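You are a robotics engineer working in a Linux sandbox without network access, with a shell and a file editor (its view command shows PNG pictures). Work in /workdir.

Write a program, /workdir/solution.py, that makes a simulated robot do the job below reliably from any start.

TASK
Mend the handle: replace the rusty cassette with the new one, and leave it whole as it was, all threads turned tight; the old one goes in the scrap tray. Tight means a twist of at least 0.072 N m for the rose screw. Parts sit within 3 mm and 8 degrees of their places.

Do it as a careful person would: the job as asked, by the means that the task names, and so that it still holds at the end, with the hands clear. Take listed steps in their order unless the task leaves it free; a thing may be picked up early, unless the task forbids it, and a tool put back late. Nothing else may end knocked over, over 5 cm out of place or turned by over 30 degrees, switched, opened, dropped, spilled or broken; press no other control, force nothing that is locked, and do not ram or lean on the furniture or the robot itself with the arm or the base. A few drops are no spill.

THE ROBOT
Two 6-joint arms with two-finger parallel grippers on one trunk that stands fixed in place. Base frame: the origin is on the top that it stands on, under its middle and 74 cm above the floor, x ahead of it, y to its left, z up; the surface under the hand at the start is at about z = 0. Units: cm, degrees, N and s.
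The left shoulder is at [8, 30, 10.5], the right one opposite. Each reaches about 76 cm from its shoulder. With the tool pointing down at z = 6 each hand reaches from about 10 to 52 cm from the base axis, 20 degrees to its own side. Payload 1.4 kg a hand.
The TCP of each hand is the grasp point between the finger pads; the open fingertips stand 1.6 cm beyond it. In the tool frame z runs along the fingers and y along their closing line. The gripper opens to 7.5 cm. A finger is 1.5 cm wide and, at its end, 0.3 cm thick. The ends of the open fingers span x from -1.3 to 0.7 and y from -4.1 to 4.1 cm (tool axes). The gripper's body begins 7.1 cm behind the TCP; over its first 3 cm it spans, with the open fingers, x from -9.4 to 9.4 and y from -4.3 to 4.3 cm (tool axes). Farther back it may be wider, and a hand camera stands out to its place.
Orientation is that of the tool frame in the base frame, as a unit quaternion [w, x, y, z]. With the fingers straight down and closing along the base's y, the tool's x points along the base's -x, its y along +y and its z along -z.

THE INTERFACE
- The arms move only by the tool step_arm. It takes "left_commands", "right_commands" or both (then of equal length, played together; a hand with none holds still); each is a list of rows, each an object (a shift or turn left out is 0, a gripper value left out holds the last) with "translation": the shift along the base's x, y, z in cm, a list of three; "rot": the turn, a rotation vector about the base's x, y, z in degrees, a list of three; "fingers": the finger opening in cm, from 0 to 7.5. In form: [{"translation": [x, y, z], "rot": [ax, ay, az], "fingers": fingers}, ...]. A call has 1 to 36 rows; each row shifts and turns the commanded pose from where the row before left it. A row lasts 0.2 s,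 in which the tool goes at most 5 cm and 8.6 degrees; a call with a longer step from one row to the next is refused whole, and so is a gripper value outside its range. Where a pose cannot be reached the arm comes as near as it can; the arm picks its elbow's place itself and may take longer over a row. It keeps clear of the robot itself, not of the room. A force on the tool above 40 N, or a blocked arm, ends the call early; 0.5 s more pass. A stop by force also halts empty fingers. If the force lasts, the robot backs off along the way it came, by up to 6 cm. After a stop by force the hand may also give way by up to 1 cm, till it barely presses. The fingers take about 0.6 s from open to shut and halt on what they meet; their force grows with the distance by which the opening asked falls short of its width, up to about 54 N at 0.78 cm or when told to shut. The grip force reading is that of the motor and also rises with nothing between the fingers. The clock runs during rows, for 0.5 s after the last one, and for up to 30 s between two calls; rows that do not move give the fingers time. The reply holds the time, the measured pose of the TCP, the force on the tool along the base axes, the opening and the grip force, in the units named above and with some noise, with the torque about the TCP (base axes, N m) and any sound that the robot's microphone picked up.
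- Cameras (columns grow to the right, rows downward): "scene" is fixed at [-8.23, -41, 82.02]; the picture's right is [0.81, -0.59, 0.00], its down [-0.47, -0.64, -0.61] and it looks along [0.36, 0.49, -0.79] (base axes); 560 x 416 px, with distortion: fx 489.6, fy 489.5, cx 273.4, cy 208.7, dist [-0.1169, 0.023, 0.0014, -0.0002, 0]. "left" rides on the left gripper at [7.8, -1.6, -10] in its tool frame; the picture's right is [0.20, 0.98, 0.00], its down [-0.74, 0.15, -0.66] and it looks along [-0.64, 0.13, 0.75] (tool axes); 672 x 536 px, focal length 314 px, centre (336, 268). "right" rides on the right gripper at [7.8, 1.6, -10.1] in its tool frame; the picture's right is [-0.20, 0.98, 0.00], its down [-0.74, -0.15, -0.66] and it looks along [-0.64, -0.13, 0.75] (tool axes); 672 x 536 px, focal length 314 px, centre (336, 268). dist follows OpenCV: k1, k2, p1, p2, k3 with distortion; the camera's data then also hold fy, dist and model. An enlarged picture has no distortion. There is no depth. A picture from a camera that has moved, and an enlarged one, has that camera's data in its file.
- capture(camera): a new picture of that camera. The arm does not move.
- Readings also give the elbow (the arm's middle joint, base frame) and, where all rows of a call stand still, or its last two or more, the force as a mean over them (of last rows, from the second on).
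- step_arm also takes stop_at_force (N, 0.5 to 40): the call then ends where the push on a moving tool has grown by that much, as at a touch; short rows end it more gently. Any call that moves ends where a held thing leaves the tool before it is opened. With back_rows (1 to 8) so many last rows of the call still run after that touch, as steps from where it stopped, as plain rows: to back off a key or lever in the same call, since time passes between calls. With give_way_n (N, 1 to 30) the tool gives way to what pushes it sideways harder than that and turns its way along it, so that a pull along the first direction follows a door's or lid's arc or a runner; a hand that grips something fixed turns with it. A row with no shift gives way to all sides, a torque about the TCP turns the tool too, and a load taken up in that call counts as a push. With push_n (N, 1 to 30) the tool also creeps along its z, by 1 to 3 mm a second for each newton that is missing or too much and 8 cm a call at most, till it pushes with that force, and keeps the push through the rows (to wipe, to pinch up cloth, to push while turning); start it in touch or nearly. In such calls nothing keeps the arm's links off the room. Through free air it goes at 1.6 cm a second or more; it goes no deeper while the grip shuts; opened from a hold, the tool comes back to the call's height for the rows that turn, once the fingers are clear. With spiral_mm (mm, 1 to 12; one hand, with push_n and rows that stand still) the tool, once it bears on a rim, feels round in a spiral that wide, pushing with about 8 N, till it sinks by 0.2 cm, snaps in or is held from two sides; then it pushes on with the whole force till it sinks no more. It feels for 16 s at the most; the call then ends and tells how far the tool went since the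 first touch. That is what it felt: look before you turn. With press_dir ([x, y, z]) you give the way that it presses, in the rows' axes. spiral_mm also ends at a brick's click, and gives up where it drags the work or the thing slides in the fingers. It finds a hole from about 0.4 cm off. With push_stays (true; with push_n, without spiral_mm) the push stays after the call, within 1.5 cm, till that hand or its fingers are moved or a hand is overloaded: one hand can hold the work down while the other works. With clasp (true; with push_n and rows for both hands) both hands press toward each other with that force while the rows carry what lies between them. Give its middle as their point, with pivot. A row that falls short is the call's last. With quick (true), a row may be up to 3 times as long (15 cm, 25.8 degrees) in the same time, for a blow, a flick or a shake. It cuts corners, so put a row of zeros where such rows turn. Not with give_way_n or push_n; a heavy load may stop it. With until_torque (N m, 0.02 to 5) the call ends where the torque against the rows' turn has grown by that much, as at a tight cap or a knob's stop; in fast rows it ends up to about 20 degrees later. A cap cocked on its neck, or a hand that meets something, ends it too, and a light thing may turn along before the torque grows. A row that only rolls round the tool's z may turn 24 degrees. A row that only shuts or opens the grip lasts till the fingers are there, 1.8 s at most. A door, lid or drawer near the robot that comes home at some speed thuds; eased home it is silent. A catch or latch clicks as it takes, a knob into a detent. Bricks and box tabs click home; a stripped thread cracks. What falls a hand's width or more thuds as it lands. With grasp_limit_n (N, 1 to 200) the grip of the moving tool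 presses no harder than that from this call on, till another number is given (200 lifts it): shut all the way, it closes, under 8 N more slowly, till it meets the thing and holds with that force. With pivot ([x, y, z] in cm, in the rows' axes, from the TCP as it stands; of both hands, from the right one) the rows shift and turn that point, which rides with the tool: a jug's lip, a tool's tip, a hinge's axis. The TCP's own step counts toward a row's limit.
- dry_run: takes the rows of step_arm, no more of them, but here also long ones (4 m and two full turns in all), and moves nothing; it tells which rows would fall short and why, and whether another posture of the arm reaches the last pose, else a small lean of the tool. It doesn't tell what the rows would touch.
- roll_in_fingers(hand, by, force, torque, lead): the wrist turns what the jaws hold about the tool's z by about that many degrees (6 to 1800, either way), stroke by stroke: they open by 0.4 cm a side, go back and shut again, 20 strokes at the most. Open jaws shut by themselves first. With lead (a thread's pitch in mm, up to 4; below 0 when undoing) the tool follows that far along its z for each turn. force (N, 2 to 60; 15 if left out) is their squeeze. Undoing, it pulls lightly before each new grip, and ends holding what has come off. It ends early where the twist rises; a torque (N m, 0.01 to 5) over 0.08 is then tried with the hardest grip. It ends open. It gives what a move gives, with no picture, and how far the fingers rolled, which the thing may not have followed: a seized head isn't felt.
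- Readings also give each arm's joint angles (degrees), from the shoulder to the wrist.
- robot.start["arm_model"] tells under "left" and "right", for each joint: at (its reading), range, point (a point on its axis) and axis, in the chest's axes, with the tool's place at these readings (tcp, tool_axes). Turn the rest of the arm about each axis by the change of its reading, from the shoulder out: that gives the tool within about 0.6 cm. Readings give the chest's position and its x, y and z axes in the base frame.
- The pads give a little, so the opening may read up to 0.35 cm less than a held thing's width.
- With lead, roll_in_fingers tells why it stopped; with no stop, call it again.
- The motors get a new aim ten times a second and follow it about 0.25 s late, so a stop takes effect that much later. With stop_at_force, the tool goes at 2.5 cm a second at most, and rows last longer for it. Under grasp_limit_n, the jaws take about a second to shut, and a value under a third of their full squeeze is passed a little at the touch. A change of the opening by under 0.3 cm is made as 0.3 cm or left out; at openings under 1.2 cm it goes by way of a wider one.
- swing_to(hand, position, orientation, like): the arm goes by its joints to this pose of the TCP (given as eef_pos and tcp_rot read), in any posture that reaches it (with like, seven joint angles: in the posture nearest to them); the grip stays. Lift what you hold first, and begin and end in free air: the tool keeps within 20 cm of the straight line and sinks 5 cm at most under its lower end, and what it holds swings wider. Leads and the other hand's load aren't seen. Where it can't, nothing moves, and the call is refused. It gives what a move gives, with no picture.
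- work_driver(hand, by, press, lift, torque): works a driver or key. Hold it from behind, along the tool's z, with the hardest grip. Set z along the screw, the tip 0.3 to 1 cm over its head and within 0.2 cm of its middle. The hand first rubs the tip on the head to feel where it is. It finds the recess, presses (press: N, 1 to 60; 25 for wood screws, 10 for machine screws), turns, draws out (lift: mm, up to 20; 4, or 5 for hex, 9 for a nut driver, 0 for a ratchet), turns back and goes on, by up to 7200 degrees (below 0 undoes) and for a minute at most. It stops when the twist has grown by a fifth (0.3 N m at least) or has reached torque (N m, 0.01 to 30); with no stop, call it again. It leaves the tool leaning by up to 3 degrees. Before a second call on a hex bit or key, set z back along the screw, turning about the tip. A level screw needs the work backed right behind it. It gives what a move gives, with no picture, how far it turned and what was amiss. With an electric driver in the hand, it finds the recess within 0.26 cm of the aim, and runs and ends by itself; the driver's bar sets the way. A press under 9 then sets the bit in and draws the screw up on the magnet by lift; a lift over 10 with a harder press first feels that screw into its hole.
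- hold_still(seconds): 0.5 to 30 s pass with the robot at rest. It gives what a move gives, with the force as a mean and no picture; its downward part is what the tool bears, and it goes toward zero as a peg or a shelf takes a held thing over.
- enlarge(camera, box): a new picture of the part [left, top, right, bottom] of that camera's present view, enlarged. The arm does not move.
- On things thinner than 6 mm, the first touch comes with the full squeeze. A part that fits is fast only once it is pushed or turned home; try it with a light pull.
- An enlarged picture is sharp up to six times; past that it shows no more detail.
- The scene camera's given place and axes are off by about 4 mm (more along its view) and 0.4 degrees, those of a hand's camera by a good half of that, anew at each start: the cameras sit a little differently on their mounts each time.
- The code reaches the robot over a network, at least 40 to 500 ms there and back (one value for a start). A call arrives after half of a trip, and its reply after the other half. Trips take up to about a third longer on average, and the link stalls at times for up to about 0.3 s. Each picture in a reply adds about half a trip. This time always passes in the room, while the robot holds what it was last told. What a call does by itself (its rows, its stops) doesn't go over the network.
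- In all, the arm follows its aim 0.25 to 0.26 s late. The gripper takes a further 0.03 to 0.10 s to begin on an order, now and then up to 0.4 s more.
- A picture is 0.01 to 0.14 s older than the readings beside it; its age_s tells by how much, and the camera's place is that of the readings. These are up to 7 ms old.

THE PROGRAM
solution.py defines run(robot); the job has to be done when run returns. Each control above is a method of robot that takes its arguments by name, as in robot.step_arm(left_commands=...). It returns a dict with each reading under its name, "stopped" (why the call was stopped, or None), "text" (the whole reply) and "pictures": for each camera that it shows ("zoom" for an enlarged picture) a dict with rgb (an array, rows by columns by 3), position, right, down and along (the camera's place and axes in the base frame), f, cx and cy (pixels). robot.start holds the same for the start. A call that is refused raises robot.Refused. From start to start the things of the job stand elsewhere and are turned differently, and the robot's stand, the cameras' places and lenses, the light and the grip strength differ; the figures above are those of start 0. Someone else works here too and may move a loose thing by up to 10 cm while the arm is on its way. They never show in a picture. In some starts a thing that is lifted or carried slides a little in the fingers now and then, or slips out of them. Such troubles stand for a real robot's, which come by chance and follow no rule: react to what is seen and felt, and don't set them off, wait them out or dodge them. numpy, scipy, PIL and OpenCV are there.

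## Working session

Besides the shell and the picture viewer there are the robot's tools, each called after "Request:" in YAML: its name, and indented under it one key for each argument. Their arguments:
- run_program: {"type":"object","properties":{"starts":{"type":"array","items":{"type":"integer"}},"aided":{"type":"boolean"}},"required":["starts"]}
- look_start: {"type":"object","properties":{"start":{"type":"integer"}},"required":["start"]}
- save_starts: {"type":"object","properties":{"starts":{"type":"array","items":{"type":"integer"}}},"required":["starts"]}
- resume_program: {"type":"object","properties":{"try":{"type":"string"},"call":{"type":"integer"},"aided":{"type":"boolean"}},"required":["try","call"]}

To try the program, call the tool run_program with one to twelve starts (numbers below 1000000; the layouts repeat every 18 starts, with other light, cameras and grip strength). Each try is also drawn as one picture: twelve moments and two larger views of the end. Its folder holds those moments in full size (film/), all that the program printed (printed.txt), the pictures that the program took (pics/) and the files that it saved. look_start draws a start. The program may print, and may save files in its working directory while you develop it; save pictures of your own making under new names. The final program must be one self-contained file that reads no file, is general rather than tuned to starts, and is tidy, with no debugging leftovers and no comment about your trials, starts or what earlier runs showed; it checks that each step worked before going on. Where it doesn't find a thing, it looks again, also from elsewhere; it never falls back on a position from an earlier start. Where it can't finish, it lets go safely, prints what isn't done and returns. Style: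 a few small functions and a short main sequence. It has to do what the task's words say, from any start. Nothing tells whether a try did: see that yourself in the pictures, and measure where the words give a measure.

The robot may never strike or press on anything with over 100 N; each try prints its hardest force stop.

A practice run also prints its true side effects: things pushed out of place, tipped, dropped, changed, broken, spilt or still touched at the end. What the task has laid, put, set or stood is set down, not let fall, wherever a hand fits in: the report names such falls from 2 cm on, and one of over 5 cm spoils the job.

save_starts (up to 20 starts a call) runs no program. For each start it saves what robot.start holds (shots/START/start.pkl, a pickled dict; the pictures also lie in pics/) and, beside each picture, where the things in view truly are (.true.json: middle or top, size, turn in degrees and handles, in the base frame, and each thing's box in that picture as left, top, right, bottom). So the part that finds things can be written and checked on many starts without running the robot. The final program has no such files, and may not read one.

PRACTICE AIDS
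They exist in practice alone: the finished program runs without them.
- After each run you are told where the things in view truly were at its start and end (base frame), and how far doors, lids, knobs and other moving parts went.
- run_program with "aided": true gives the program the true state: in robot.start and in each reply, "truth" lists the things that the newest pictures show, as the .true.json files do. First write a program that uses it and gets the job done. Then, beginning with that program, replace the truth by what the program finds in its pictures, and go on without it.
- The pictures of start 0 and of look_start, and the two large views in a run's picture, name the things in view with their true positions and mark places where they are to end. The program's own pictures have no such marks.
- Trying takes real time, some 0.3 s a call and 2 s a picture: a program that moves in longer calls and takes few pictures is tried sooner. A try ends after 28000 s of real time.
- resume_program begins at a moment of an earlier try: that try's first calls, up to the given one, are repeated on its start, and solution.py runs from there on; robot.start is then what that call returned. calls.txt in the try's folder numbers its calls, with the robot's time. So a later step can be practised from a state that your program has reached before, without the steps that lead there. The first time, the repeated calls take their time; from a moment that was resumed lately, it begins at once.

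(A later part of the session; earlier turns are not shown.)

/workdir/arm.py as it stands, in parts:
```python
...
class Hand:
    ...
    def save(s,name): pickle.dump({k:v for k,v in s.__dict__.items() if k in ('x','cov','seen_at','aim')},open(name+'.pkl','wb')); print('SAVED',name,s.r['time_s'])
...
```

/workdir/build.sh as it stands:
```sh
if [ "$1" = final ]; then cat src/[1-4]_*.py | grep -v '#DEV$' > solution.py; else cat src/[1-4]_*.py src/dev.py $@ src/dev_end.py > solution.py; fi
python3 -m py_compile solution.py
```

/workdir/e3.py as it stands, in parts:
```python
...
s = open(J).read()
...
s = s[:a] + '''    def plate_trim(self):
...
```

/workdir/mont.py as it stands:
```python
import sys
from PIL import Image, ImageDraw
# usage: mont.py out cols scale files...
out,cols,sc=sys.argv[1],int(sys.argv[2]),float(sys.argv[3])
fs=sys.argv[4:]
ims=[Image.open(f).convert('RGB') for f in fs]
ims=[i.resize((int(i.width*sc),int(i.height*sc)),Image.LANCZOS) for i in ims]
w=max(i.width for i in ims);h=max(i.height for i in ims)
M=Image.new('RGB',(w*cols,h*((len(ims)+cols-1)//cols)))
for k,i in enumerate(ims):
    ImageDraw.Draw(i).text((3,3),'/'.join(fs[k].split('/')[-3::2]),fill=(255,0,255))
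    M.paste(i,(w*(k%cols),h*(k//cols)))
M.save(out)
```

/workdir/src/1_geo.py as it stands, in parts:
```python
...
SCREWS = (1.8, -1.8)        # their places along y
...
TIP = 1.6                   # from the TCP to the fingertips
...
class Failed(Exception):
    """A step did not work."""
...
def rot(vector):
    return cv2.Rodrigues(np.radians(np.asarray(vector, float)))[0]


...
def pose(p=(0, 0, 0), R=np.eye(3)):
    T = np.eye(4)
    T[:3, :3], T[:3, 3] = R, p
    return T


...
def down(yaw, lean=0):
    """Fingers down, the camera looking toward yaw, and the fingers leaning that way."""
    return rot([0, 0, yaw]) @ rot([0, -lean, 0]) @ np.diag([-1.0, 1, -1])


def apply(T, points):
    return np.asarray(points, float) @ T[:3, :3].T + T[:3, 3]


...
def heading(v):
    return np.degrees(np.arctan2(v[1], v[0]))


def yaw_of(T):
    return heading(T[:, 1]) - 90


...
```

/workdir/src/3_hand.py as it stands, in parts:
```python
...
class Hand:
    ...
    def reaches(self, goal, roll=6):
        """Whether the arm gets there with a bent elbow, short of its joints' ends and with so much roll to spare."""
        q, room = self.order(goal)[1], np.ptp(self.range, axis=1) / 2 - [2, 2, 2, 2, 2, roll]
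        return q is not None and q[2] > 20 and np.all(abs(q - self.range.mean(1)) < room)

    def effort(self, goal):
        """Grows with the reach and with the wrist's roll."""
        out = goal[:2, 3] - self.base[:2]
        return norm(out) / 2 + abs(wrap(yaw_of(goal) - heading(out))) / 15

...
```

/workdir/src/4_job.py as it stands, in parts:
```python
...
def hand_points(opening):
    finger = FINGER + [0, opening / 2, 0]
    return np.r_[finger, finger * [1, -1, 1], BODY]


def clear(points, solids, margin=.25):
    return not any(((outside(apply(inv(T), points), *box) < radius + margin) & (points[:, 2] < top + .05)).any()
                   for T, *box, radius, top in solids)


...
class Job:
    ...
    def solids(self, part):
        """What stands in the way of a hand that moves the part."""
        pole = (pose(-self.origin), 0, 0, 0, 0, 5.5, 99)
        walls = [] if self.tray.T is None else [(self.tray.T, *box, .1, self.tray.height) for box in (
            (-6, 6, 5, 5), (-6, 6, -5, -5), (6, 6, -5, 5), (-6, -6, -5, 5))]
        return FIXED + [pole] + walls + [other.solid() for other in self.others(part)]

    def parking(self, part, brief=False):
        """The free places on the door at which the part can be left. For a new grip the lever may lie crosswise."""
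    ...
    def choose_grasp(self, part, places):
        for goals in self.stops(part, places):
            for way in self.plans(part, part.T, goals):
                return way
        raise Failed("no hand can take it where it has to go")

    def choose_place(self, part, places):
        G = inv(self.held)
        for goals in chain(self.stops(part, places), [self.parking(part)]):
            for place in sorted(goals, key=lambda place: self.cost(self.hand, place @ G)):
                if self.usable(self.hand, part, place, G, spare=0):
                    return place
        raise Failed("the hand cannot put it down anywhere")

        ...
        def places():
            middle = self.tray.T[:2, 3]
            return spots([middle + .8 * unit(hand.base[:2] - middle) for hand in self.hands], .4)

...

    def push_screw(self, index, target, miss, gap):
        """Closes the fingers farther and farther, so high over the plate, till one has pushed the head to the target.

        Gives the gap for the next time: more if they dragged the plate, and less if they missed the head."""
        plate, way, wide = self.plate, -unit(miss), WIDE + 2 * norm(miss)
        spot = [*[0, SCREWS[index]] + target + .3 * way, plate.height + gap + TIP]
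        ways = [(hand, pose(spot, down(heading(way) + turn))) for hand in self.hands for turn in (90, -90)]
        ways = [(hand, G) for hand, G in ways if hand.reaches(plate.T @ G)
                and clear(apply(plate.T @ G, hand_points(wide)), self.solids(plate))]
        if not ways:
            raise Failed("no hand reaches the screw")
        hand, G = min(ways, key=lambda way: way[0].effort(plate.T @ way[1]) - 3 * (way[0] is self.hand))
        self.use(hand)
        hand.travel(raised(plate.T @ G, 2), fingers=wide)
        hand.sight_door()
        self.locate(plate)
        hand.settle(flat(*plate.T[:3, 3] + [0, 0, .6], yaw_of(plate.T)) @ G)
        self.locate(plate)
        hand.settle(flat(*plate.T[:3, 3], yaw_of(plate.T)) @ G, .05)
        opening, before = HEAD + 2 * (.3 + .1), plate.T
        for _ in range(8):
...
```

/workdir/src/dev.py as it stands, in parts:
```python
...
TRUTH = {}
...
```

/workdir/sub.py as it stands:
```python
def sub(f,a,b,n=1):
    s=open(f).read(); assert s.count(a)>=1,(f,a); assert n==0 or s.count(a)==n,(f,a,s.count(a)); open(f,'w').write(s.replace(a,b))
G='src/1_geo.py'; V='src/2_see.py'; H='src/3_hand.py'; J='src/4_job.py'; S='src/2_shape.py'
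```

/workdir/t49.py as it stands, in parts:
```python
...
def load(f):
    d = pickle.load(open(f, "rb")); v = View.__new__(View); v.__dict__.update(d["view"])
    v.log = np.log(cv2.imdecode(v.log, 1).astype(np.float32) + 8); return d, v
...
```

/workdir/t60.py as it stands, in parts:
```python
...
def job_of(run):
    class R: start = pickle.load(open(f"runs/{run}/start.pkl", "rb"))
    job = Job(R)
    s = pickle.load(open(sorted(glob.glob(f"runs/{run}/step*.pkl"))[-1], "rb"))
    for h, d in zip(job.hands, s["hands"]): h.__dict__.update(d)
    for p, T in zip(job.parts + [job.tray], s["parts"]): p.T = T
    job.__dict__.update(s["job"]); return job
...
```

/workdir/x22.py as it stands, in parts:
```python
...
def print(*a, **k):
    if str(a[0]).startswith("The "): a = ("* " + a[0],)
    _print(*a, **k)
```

```bash
cd /workdir; cmp solution.py final_v3.py && echo same; tail -75 runs/130_start378/calls.txt | tr '\n' ';'; echo; P=runs/130_start378/pics; ls $P | grep png | tail -42 | tr '\n' ' '; python3 mont.py tmp/m.png 4 .6 $(ls $P/*.png | grep -v scene | tail -8)
```

```text
same
302 656.5 s step_arm;303 656.7 s capture;304 657.0 s enlarge;305 663.3 s step_arm;306 664.3 s step_arm;307 665.4 s step_arm;308 666.5 s step_arm;309 670.3 s step_arm;310 671.4 s step_arm;311 672.9 s step_arm;312 674.3 s step_arm;313 674.5 s enlarge;314 674.9 s capture;315 677.6 s step_arm;316 677.8 s capture;317 678.0 s capture;318 678.3 s enlarge;319 679.0 s capture;320 680.4 s step_arm;321 680.5 s capture;322 680.8 s capture;323 681.1 s enlarge;324 681.8 s capture;325 683.1 s step_arm;326 683.3 s capture;327 683.6 s capture;328 683.9 s enlarge;329 684.6 s capture;330 685.9 s step_arm;331 686.1 s capture;332 686.3 s capture;333 686.6 s enlarge;334 687.3 s capture;335 688.6 s step_arm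;336 688.8 s capture;337 689.1 s capture;338 689.4 s enlarge;339 690.1 s capture;340 691.4 s step_arm;341 691.5 s capture;342 691.8 s capture;343 692.1 s enlarge;344 692.8 s capture;345 694.1 s step_arm;346 694.3 s capture;347 694.6 s capture;348 694.9 s enlarge;349 695.6 s capture;350 696.9 s step_arm;351 697.0 s capture;352 697.3 s capture;353 697.6 s enlarge;354 698.3 s capture;355 699.7 s step_arm;356 699.8 s capture;357 700.1 s capture;358 700.4 s enlarge;359 701.1 s capture;360 702.5 s step_arm;361 702.6 s capture;362 702.9 s capture;363 703.2 s enlarge;364 703.9 s capture;365 705.2 s step_arm;366 705.4 s capture;367 705.7 s capture;368 706.0 s enlarge;369 706.7 s capture;370 708.0 s step_arm;371 708.2 s capture;372 708.4 s capture;373 708.8 s enlarge;374 710.7 s step_arm;375 711.8 s step_arm;376 717.3 s step_arm;
368_right.png 369_zoom.png 370_scene.png 372_right.png 373_right.png 374_zoom.png 375_scene.png 377_right.png 378_right.png 379_zoom.png 380_scene.png 382_right.png 383_right.png 384_zoom.png 385_scene.png 387_right.png 388_right.png 389_zoom.png 390_scene.png 392_right.png 393_right.png 394_zoom.png 395_scene.png 397_right.png 398_right.png 399_zoom.png 400_scene.png 402_right.png 403_right.png 404_zoom.png 405_scene.png 407_right.png 408_right.png 409_zoom.png 410_scene.png 412_right.png 413_right.png 414_zoom.png 415_scene.png 417_right.png 418_right.png 419_zoom.png 
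```

View /workdir/tmp/m.png

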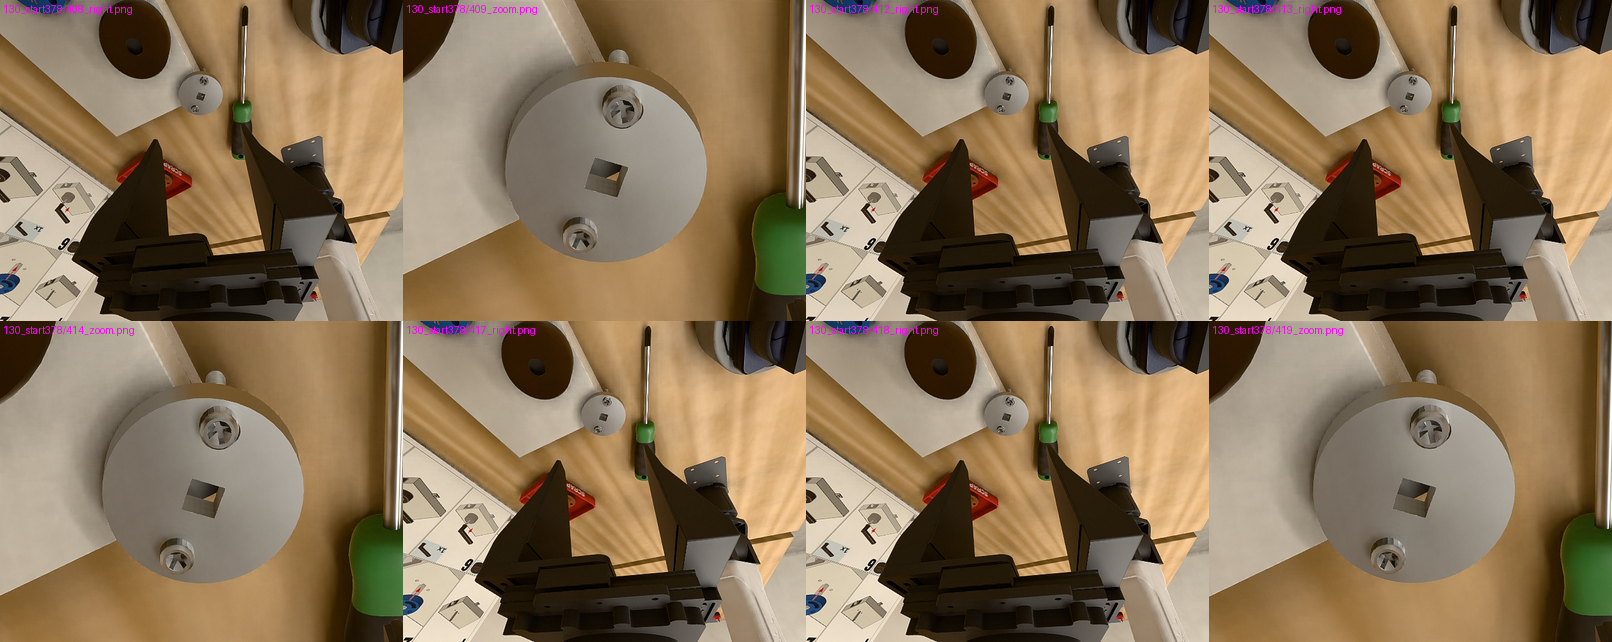

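```bash
cd /workdir; export OMP_NUM_THREADS=1; cat > e8.py <<'E'
from sub import *
sub(J, '''        ways = [(hand, pose(spot, down(heading(way) + turn))) for hand in self.hands for turn in (90, -90)]
        ways = [(hand, G) for hand, G in ways if hand.reaches(plate.T @ G)
                and clear(apply(plate.T @ G, hand_points(wide)), self.solids(plate))]
        if not ways:
            raise Failed("no hand reaches the screw")
        hand, G = min(ways, key=lambda way: way[0].effort(plate.T @ way[1]) - 3 * (way[0] is self.hand))
''', '''        ways = self.reach_screw([pose(spot, down(heading(way) + turn)) for turn in (90, -90)], wide)
        if not ways:
            return gap
        hand, G = min(ways, key=lambda way: way[0].effort(plate.T @ way[1]) - 3 * (way[0] is self.hand))
''')
sub(J, '''    def push_screw(self, index, target, miss, gap):
''', '''    def reach_screw(self, tools, opening):
        """The hands that reach these poses in the plate's frame. If none does, the plate goes where one will."""
        def ways(T):
            return [(hand, G) for hand, G in product(self.hands, tools)
                    if hand.reaches(T @ G) and clear(apply(T @ G, hand_points(opening)), self.solids(self.plate))]

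        found = ways(self.plate.T)
        if not found and (places := [T for T in self.parking(self.plate) if ways(T)]):
            self.bring(self.plate, lambda: places)
        return found

    def push_screw(self, index, target, miss, gap):
''')
E
python3 e8.py; cat > t93.py <<'E'
from t60 import *
import json, dv
seen = set(); k = int(sys.argv[1])
for run in sorted(glob.glob("runs/12[16]_start*"))[::-1]:
    n = int(run[-3:]) % 18
    if n in seen or n % 2 != k: continue
    seen.add(n)
    job = job_of(run[5:]); s = pickle.load(open(run + "/step11.pkl", "rb"))
    for p, T in zip(job.parts + [job.tray], s["parts"]): p.T = T
    plate = job.plate; T0 = plate.T; line = []; job.held = None
    def bring(part, places):
        try:
            hand, G = job.choose_grasp(part, places()); job.hand, job.held = hand, inv(G)
            place = job.choose_place(part, places()); line.append("m" if any(place is T for T in places()) else "M")
        except Failed: line.append("F")
        job.held = None
    job.bring = bring
    for y in SCREWS:
        for a in range(0, 360, 30):
            way = rot([0, 0, a])[:2, 0]; spot = [*[0, y] + .3 * way, plate.height + .3 + TIP]; m = len(line)
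            ok = job.reach_screw([pose(spot, down(heading(way) + t)) for t in (90, -90)], 3.2)
            if len(line) == m: line.append("." if ok else "X")
    print(n, T0[:2, 3], round(yaw_of(T0)), "".join(line), flush=True)
E
(timeout 100 python3 t93.py 0 > tmp/a0.txt 2>&1 & timeout 100 python3 t93.py 1 > tmp/a1.txt 2>&1; wait); cat tmp/a0.txt tmp/a1.txt
```

```text
14 [-6.49 14.33] -45 ........................
12 [ 6.33 14.34] 46 ........................
10 [ 6.49 -5.38] -47 ........................
8 [-6.37 14.37] -225 ........................
6 [ 6.4  -5.44] -46 ........................
4 [-6.4  14.45] -45 ........................
2 [-6.52 14.32] -45 ........................
0 [-6.5 14.5] -45 ................mm....mm
16 [-6.51 14.47] -224 ........................
15 [-6.43 14.59] -45 ........................
13 [-6.39 14.49] -45 ........................
11 [-6.5  14.45] -225 ........................
9 [-6.41 14.5 ] -45 ........................
7 [ 6.45 -5.51] -225 ........................
5 [ 6.48 -5.37] -47 ........................
3 [ 6.37 -5.53] -45 ........................
1 [-6.34 14.42] -225 ........................
17 [ 6.33 -5.39] -45 ........................
```

```bash
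cd /workdir; sh build.sh final; diff final_v3.py solution.py; python3 -c "import solution; print('imports', callable(solution.run))"; grep -c "DEV\|TRUTH\|open(" solution.py; cp solution.py final_v4.py
```

```text
1450a1451,1461
>     def reach_screw(self, tools, opening):
>         """The hands that reach these poses in the plate's frame. If none does, the plate goes where one will."""
>         def ways(T):
>             return [(hand, G) for hand, G in product(self.hands, tools)
>                     if hand.reaches(T @ G) and clear(apply(T @ G, hand_points(opening)), self.solids(self.plate))]
> 
>         found = ways(self.plate.T)
>         if not found and (places := [T for T in self.parking(self.plate) if ways(T)]):
>             self.bring(self.plate, lambda: places)
>         return found
> 
1457,1459c1468
<         ways = [(hand, pose(spot, down(heading(way) + turn))) for hand in self.hands for turn in (90, -90)]
<         ways = [(hand, G) for hand, G in ways if hand.reaches(plate.T @ G)
<                 and clear(apply(plate.T @ G, hand_points(wide)), self.solids(plate))]
---
>         ways = self.reach_screw([pose(spot, down(heading(way) + turn)) for turn in (90, -90)], wide)
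1461c1470
<             raise Failed("no hand reaches the screw")
---
>             return gap
imports True
0
```

Request:
run_program:
  starts: [378,382,383,384,385,386,387,388,389,390,391,392]
  aided: false

```text
start 378: the program ran to its end; ended at 1348 s after 639 calls; force stops 0; side effects: none; picture: runs/131_start378/film.png
truly, at the start (base frame, cm): new cassette middle [25.3, -23.7, 0.5], turned 161.0 degrees; rose cover middle [23.0, -12.5, 4.8], turned -90.0 degrees; door lever middle [23.0, -7.6, 8.1], turned -90.0 degrees; scrap tray middle [33.6, 15.8, 1.1], turned -76.0 degrees; door handle leaflet middle [54.1, 4.1, 13.3], turned -96.0 degrees; cross screwdriver middle [12.7, 7.0, 1.5], turned -109.0 degrees
truly, at the end (base frame, cm): rose cover middle [23.0, -12.5, 4.8], turned -90.0 degrees; door lever middle [23.0, -7.6, 8.1], turned -90.0 degrees; rusty cassette middle [32.9, 16.3, 0.9], turned -60.0 degrees; handle scrap top [33.6, 15.8, 0.4], turned -76.0 degrees; scrap tray middle [33.6, 15.8, 1.1], turned -76.0 degrees; cross screwdriver middle [12.7, 7.0, 1.5], turned -109.0 degrees

start 382: the program ran to its end; ended at 1156 s after 579 calls; force stops 0; side effects: none; picture: runs/131_start382/film.png
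truly, at the start (base frame, cm): new cassette middle [13.8, -6.8, 0.5], turned -51.0 degrees; rose cover middle [28.0, -2.5, 4.8], turned -90.0 degrees; door lever middle [28.0, 2.4, 8.1], turned -90.0 degrees; handle scrap top [36.3, 20.9, 0.4], turned -111.0 degrees; scrap tray middle [36.3, 20.9, 1.1], turned -111.0 degrees; cross screwdriver middle [21.3, 31.2, 1.5], turned -109.0 degrees; door handle leaflet middle [57.9, 0.4, 13.3], turned -80.0 degrees
truly, at the end (base frame, cm): new cassette middle [28.0, -2.5, 4.0], turned -90.0 degrees; rose plate middle [28.0, -2.5, 4.9], turned -89.0 degrees; rose screw middle [28.0, -0.7, 4.3], turned -123.0 degrees; rose screw middle [28.0, -4.3, 4.3], turned 61.0 degrees; rose cover middle [28.0, -2.5, 4.8], turned -90.0 degrees; door lever middle [27.9, 2.4, 8.1], turned -89.0 degrees; rusty cassette middle [35.6, 21.4, 0.9], turned -120.0 degrees; handle scrap top [36.3, 20.9, 0.4], turned -111.0 degrees; cross screwdriver middle [21.3, 31.2, 1.5], turned -109.0 degrees; scrap tray middle [36.3, 20.9, 1.1], turned -111.0 degrees

start 383: the program ran to its end; ended at 1239 s after 544 calls; force stops 0; side effects: none; picture: runs/131_start383/film.png
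truly, at the start (base frame, cm): new cassette middle [19.7, -23.1, 0.5], turned -162.0 degrees; rose cover middle [33.0, -7.5, 4.8], turned -90.0 degrees; door lever middle [33.0, -2.6, 8.1], turned -90.0 degrees; handle scrap top [46.1, 24.4, 0.4], turned -105.0 degrees; scrap tray middle [46.1, 24.4, 1.1], turned -105.0 degrees; door handle leaflet middle [65.0, -11.7, 13.3], turned -97.0 degrees
truly, at the end (base frame, cm): rose cover middle [33.0, -7.5, 4.8], turned -90.0 degrees; door lever middle [32.8, -2.6, 8.1], turned -88.0 degrees; rusty cassette middle [44.8, 24.5, 0.9], turned -30.0 degrees; handle scrap top [46.1, 24.4, 0.4], turned -105.0 degrees; scrap tray middle [46.1, 24.4, 1.1], turned -105.0 degrees; cross screwdriver middle [20.1, 12.4, 1.5], turned -58.0 degrees

start 384: the program ran to its end; ended at 1159 s after 549 calls; force stops 0; side effects: none; picture: runs/131_start384/film.png
truly, at the start (base frame, cm): new cassette middle [45.7, -30.2, 0.5], turned 122.0 degrees; rose cover middle [33.0, -7.5, 4.8], turned -90.0 degrees; door lever middle [33.0, -2.6, 8.1], turned -90.0 degrees; handle scrap top [47.9, 10.0, 0.4], turned -84.0 degrees; cross screwdriver middle [21.7, 20.5, 1.5], turned -128.0 degrees; scrap tray middle [47.9, 10.0, 1.1], turned -84.0 degrees; door handle leaflet middle [68.7, -3.9, 13.3], turned -92.0 degrees
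truly, at the end (base frame, cm): rose cover middle [33.0, -7.5, 4.8], turned -90.0 degrees; door lever middle [33.0, -2.6, 8.1], turned -90.0 degrees; rusty cassette middle [47.0, 10.7, 0.9], turned -60.0 degrees; handle scrap top [48.0, 10.0, 0.4], turned -84.0 degrees; cross screwdriver middle [21.7, 20.5, 1.5], turned -128.0 degrees

start 385: the program ran to its end; ended at 1226 s after 624 calls; force stops 0; side effects: none; picture: runs/131_start385/film.png
truly, at the start (base frame, cm): new cassette middle [17.6, -20.1, 0.5], turned 5.0 degrees; rose cover middle [33.0, -7.5, 4.8], turned -90.0 degrees; door lever middle [33.0, -2.6, 8.1], turned -90.0 degrees; handle scrap top [45.1, 23.2, 0.4], turned -109.0 degrees; scrap tray middle [45.1, 23.2, 1.1], turned -109.0 degrees; cross screwdriver middle [18.9, 16.7, 1.5], turned -115.0 degrees; door handle leaflet middle [64.3, -7.8, 13.3], turned -86.0 degrees
truly, at the end (base frame, cm): rose cover middle [33.0, -7.5, 4.8], turned -90.0 degrees; door lever middle [32.9, -2.6, 8.1], turned -89.0 degrees; rusty cassette middle [44.4, 23.3, 0.9], turned -30.0 degrees; handle scrap top [45.1, 23.2, 0.4], turned -109.0 degrees; cross screwdriver middle [18.9, 16.7, 1.5], turned -115.0 degrees; scrap tray middle [45.1, 23.2, 1.1], turned -109.0 degrees

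start 386: the program ran to its end; ended at 1134 s after 559 calls; force stops 0; side effects: none; picture: runs/131_start386/film.png
truly, at the start (base frame, cm): new cassette middle [29.6, -14.8, 0.5], turned 86.0 degrees; rose cover middle [28.0, -2.5, 4.8], turned -90.0 degrees; door lever middle [28.0, 2.4, 8.1], turned -90.0 degrees; handle scrap top [40.9, 28.2, 0.4], turned -97.0 degrees; scrap tray middle [40.9, 28.2, 1.1], turned -97.0 degrees; cross screwdriver middle [20.7, 29.5, 1.5], turned -122.0 degrees; door handle leaflet middle [61.0, 2.5, 13.3], turned -98.0 degrees
truly, at the end (base frame, cm): new cassette middle [28.0, -2.5, 4.0], turned 90.0 degrees; rose plate middle [28.0, -2.5, 4.9], turned 90.0 degrees; rose screw middle [28.0, -4.3, 4.3], turned 8.0 degrees; rose cover middle [28.0, -2.5, 4.8], turned -114.0 degrees; door lever middle [28.0, 2.4, 8.1], turned -90.0 degrees; rusty cassette middle [39.7, 28.4, 0.9], turned -89.0 degrees; handle scrap top [40.9, 28.2, 0.4], turned -97.0 degrees; cross screwdriver middle [20.7, 29.5, 1.5], turned -122.0 degrees; scrap tray middle [40.9, 28.2, 1.1], turned -97.0 degrees
The rusty cassette: the left hand has lost its load on its way.
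The cover: the right hand has lost its load on its way.
The lever: something is in the way down.

start 387: the program ran to its end; ended at 1436 s after 676 calls; force stops 1, the hardest at 40 N; side effects: none; picture: runs/131_start387/film.png
truly, at the start (base frame, cm): rose cover middle [33.0, -7.5, 4.8], turned -90.0 degrees; door lever middle [33.0, -2.6, 8.1], turned -90.0 degrees; handle scrap top [41.6, 19.9, 0.4], turned -116.0 degrees; scrap tray middle [41.6, 19.9, 1.1], turned -116.0 degrees; cross screwdriver middle [26.9, 26.5, 1.5], turned -66.0 degrees; door handle leaflet middle [61.3, 6.0, 13.3], turned -90.0 degrees
truly, at the end (base frame, cm): new cassette middle [33.0, -7.5, 4.0], turned -90.0 degrees; rose plate middle [33.0, -7.5, 4.9], turned 89.0 degrees; rose screw middle [33.0, -9.3, 4.2], turned -93.0 degrees; rose screw middle [33.0, -5.7, 4.2], turned -176.0 degrees; rose cover middle [33.0, -7.5, 4.8], turned -90.0 degrees; door lever middle [33.0, -2.6, 8.1], turned -90.0 degrees; rusty cassette middle [40.5, 20.2, 0.9], turned -60.0 degrees; handle scrap top [41.6, 19.9, 0.4], turned -116.0 degrees; cross screwdriver middle [26.9, 26.5, 1.5], turned -66.0 degrees; scrap tray middle [41.6, 19.9, 1.1], turned -116.0 degrees
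The new cassette: it has slid in the fingers.
The plate: the right hand has lost its load on its way.
The lever: it has slipped out of the fingers.

start 388: the program ran to its end; ended at 1140 s after 590 calls; force stops 0; side effects: none; picture: runs/131_start388/film.png
truly, at the start (base frame, cm): new cassette middle [16.9, -7.6, 0.5], turned 165.0 degrees; rose cover middle [33.0, -12.5, 4.8], turned -90.0 degrees; door lever middle [33.0, -7.6, 8.1], turned -90.0 degrees; handle scrap top [43.0, 19.4, 0.4], turned -69.0 degrees; scrap tray middle [43.0, 19.4, 1.1], turned -69.0 degrees; cross screwdriver middle [26.5, 20.7, 1.5], turned -103.0 degrees; door handle leaflet middle [64.8, -12.9, 13.3], turned -83.0 degrees
truly, at the end (base frame, cm): rose cover middle [33.0, -12.5, 4.8], turned -90.0 degrees; door lever middle [33.0, -7.6, 8.1], turned -90.0 degrees; rusty cassette middle [42.2, 19.9, 0.9], turned -60.0 degrees; handle scrap top [43.0, 19.4, 0.4], turned -69.0 degrees; cross screwdriver middle [26.5, 20.7, 1.5], turned -103.0 degrees; scrap tray middle [43.0, 19.4, 1.1], turned -69.0 degrees

start 389: the program ran to its end; ended at 1204 s after 509 calls; force stops 0; side effects: none; picture: runs/131_start389/film.png
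truly, at the start (base frame, cm): new cassette middle [18.8, -15.7, 0.5], turned 123.0 degrees; rose cover middle [28.0, -2.5, 4.8], turned -90.0 degrees; door lever middle [28.0, 2.4, 8.1], turned -90.0 degrees; handle scrap top [36.3, 30.4, 0.4], turned -90.0 degrees; scrap tray middle [36.3, 30.4, 1.1], turned -90.0 degrees; cross screwdriver middle [20.8, 21.8, 1.5], turned -56.0 degrees; door handle leaflet middle [60.0, -3.4, 13.3], turned -94.0 degrees
truly, at the end (base frame, cm): new cassette middle [28.0, -2.5, 4.0], turned 90.0 degrees; rose plate middle [28.0, -2.5, 4.9], turned -90.0 degrees; rose screw middle [28.0, -0.7, 4.3], turned -168.0 degrees; rose screw middle [28.0, -4.3, 4.3], turned -154.0 degrees; rose cover middle [28.0, -2.5, 4.8], turned -90.0 degrees; door lever middle [28.0, 2.4, 8.1], turned -90.0 degrees; rusty cassette middle [34.9, 30.5, 0.9], turned -90.0 degrees; handle scrap top [36.3, 30.4, 0.4], turned -90.0 degrees; scrap tray middle [36.3, 30.4, 1.1], turned -90.0 degrees; cross screwdriver middle [20.8, 21.8, 1.5], turned -56.0 degrees

start 390: the program ran to its end; ended at 1176 s after 543 calls; force stops 0; side effects: none; picture: runs/131_start390/film.png
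truly, at the start (base frame, cm): new cassette middle [32.7, -25.4, 0.5], turned -123.0 degrees; rose cover middle [23.0, -22.5, 4.8], turned -90.0 degrees; door lever middle [23.0, -17.6, 8.1], turned -90.0 degrees; handle scrap top [33.5, 0.7, 0.4], turned -90.0 degrees; door handle leaflet middle [57.0, -5.0, 13.3], turned -84.0 degrees; scrap tray middle [33.5, 0.7, 1.1], turned -90.0 degrees; cross screwdriver middle [15.1, 4.8, 1.5], turned -84.0 degrees
truly, at the end (base frame, cm): new cassette middle [23.0, -22.5, 4.0], turned -90.0 degrees; rose cover middle [23.0, -22.5, 4.8], turned -90.0 degrees; door lever middle [23.0, -17.6, 8.1], turned -90.0 degrees; rusty cassette middle [32.9, 0.0, 0.9], turned -60.0 degrees; handle scrap top [33.5, 0.7, 0.4], turned -90.0 degrees; cross screwdriver middle [15.1, 4.8, 1.5], turned -84.0 degrees
The lever: the right hand was stopped on its way.
The lever: the right hand was stopped on its way.

start 391: the program ran to its end; ended at 1123 s after 572 calls; force stops 0; side effects: none; picture: runs/131_start391/film.png
truly, at the start (base frame, cm): new cassette middle [19.1, -21.5, 0.5], turned -31.0 degrees; rose cover middle [33.0, -17.5, 4.8], turned -90.0 degrees; door lever middle [33.0, -12.6, 8.1], turned -90.0 degrees; handle scrap top [41.1, 14.9, 0.4], turned -70.0 degrees; scrap tray middle [41.1, 14.9, 1.1], turned -70.0 degrees; cross screwdriver middle [25.4, 8.9, 1.5], turned -102.0 degrees; door handle leaflet middle [64.3, -5.1, 13.3], turned -91.0 degrees
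truly, at the end (base frame, cm): rose cover middle [33.0, -17.5, 4.8], turned -91.0 degrees; door lever middle [33.0, -12.6, 8.1], turned -90.0 degrees; rusty cassette middle [40.9, 14.6, 0.9], turned -60.0 degrees; handle scrap top [41.1, 14.9, 0.4], turned -70.0 degrees; scrap tray middle [41.1, 14.9, 1.1], turned -70.0 degrees; cross screwdriver middle [25.4, 8.9, 1.5], turned -102.0 degrees
The cover: it is not where it was.
The lever: it has slipped out of the fingers.

start 392: the program ran to its end; ended at 1294 s after 565 calls; force stops 0; side effects: none; picture: runs/131_start392/film.png
truly, at the start (base frame, cm): new cassette middle [28.7, -20.9, 0.5], turned 159.0 degrees; rose cover middle [33.0, -7.5, 4.8], turned -90.0 degrees; door lever middle [33.0, -2.6, 8.1], turned -90.0 degrees; handle scrap top [45.5, 25.9, 0.4], turned -67.0 degrees; scrap tray middle [45.5, 25.9, 1.1], turned -67.0 degrees; cross screwdriver middle [31.9, 19.5, 1.5], turned -93.0 degrees; door handle leaflet middle [67.8, 1.9, 13.3], turned -96.0 degrees
truly, at the end (base frame, cm): new cassette middle [33.0, -7.5, 4.0], turned 90.0 degrees; rose plate middle [33.0, -7.5, 4.9], turned -91.0 degrees; rose screw middle [33.0, -5.7, 4.3], turned 116.0 degrees; rose screw middle [33.0, -9.3, 4.3], turned 88.0 degrees; rose cover middle [33.0, -7.5, 4.8], turned -90.0 degrees; door lever middle [33.0, -2.6, 8.1], turned -90.0 degrees; rusty cassette middle [44.7, 26.1, 0.9], turned 60.0 degrees; handle scrap top [45.5, 25.9, 0.4], turned -67.0 degrees; cross screwdriver middle [31.9, 19.5, 1.5], turned -93.0 degrees; scrap tray middle [45.5, 25.9, 1.1], turned -67.0 degrees
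```

```bash
cd /workdir; cmp solution.py final_v4.py && cmp solution.py runs/131_start392/solution.py && echo "solution.py is the tested file"; grep -c "Not done" runs/131_start*/printed.txt | tr '\n' ' '; echo; grep -n "DEV\|TRUTH\|open(\|pickle" solution.py; python3 - <<'E'
from PIL import Image
import glob
fs = sorted(glob.glob("runs/131_start*/film.png")); M = Image.new("RGB", (4 * 480, 3 * 330))
for i, f in enumerate(fs):
    M.paste(Image.open(f).convert("RGB").crop((80, 660, 560, 990)), (480 * (i % 4), 330 * (i // 4)))
M.save("tmp/m.png"); print([f[14:17] for f in fs])
E
```

```text
solution.py is the tested file
runs/131_start378/printed.txt:0 runs/131_start382/printed.txt:0 runs/131_start383/printed.txt:0 runs/131_start384/printed.txt:0 runs/131_start385/printed.txt:0 runs/131_start386/printed.txt:0 runs/131_start387/printed.txt:0 runs/131_start388/printed.txt:0 runs/131_start389/printed.txt:0 runs/131_start390/printed.txt:0 runs/131_start391/printed.txt:0 runs/131_start392/printed.txt:0 
['378', '382', '383', '384', '385', '386', '387', '388', '389', '390', '391', '392']
```

View /workdir/tmp/m.png

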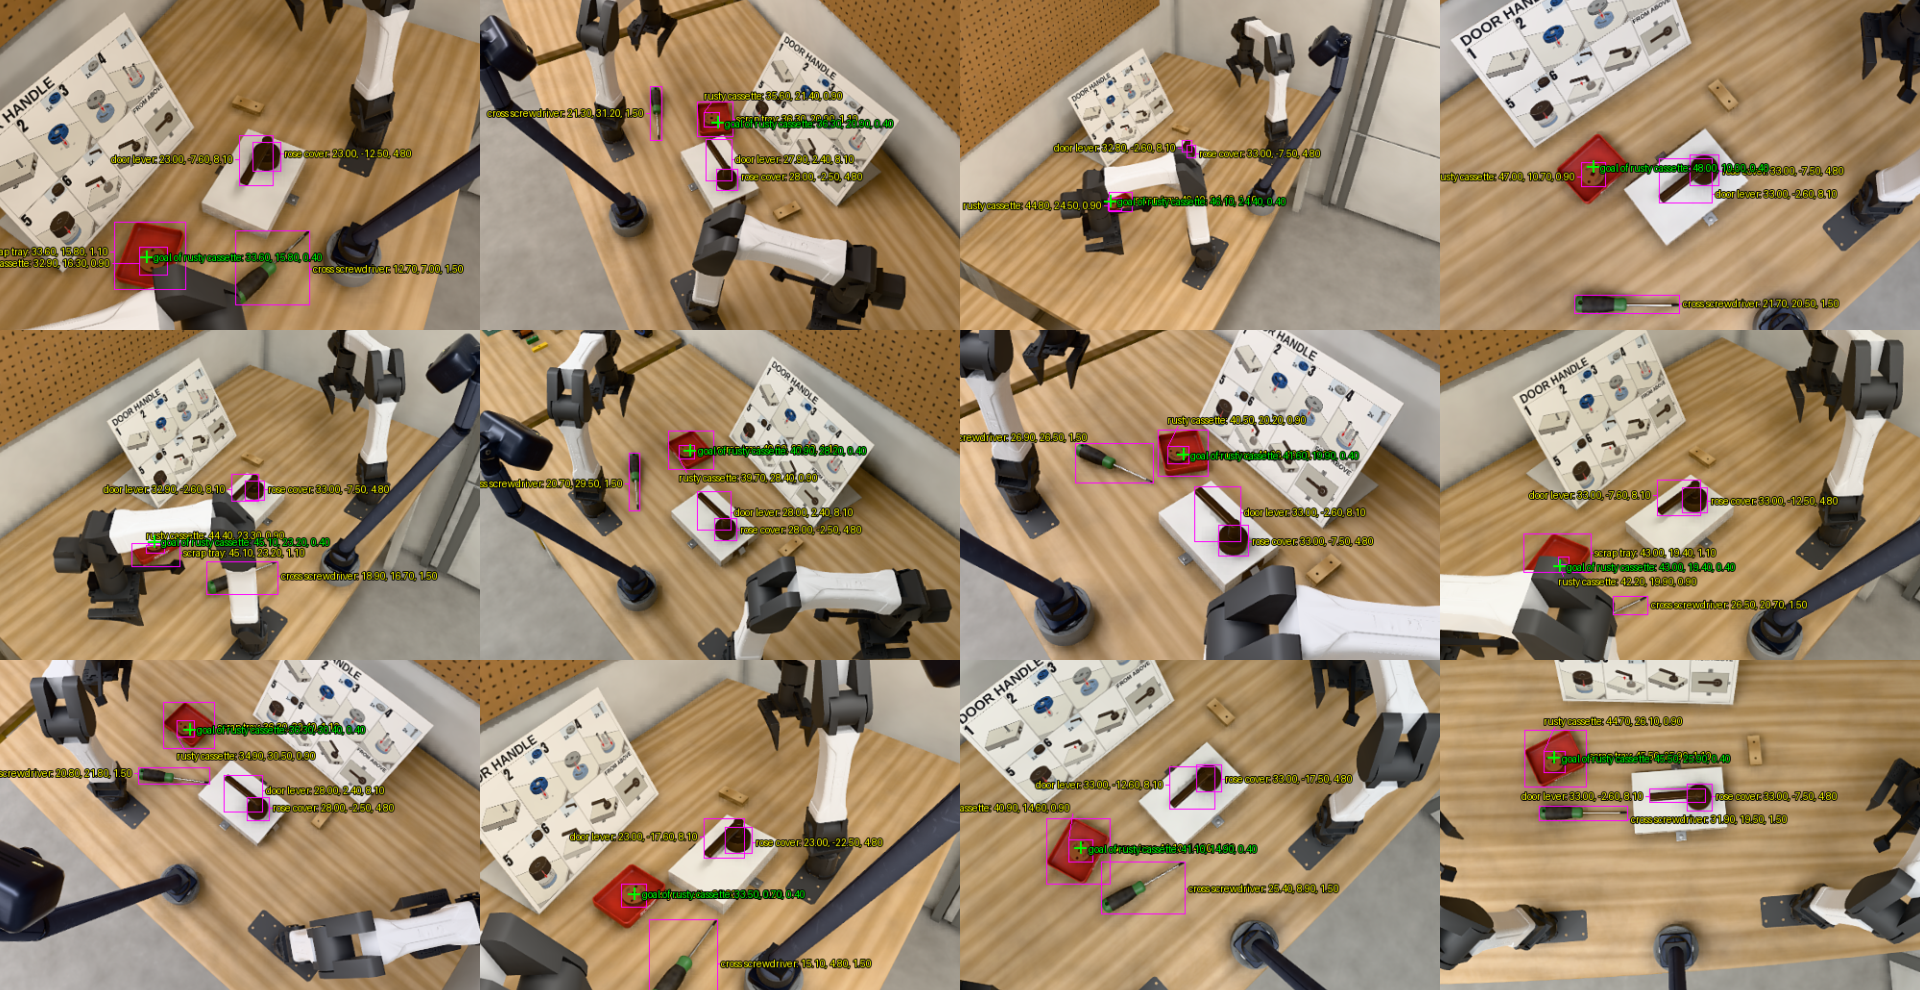

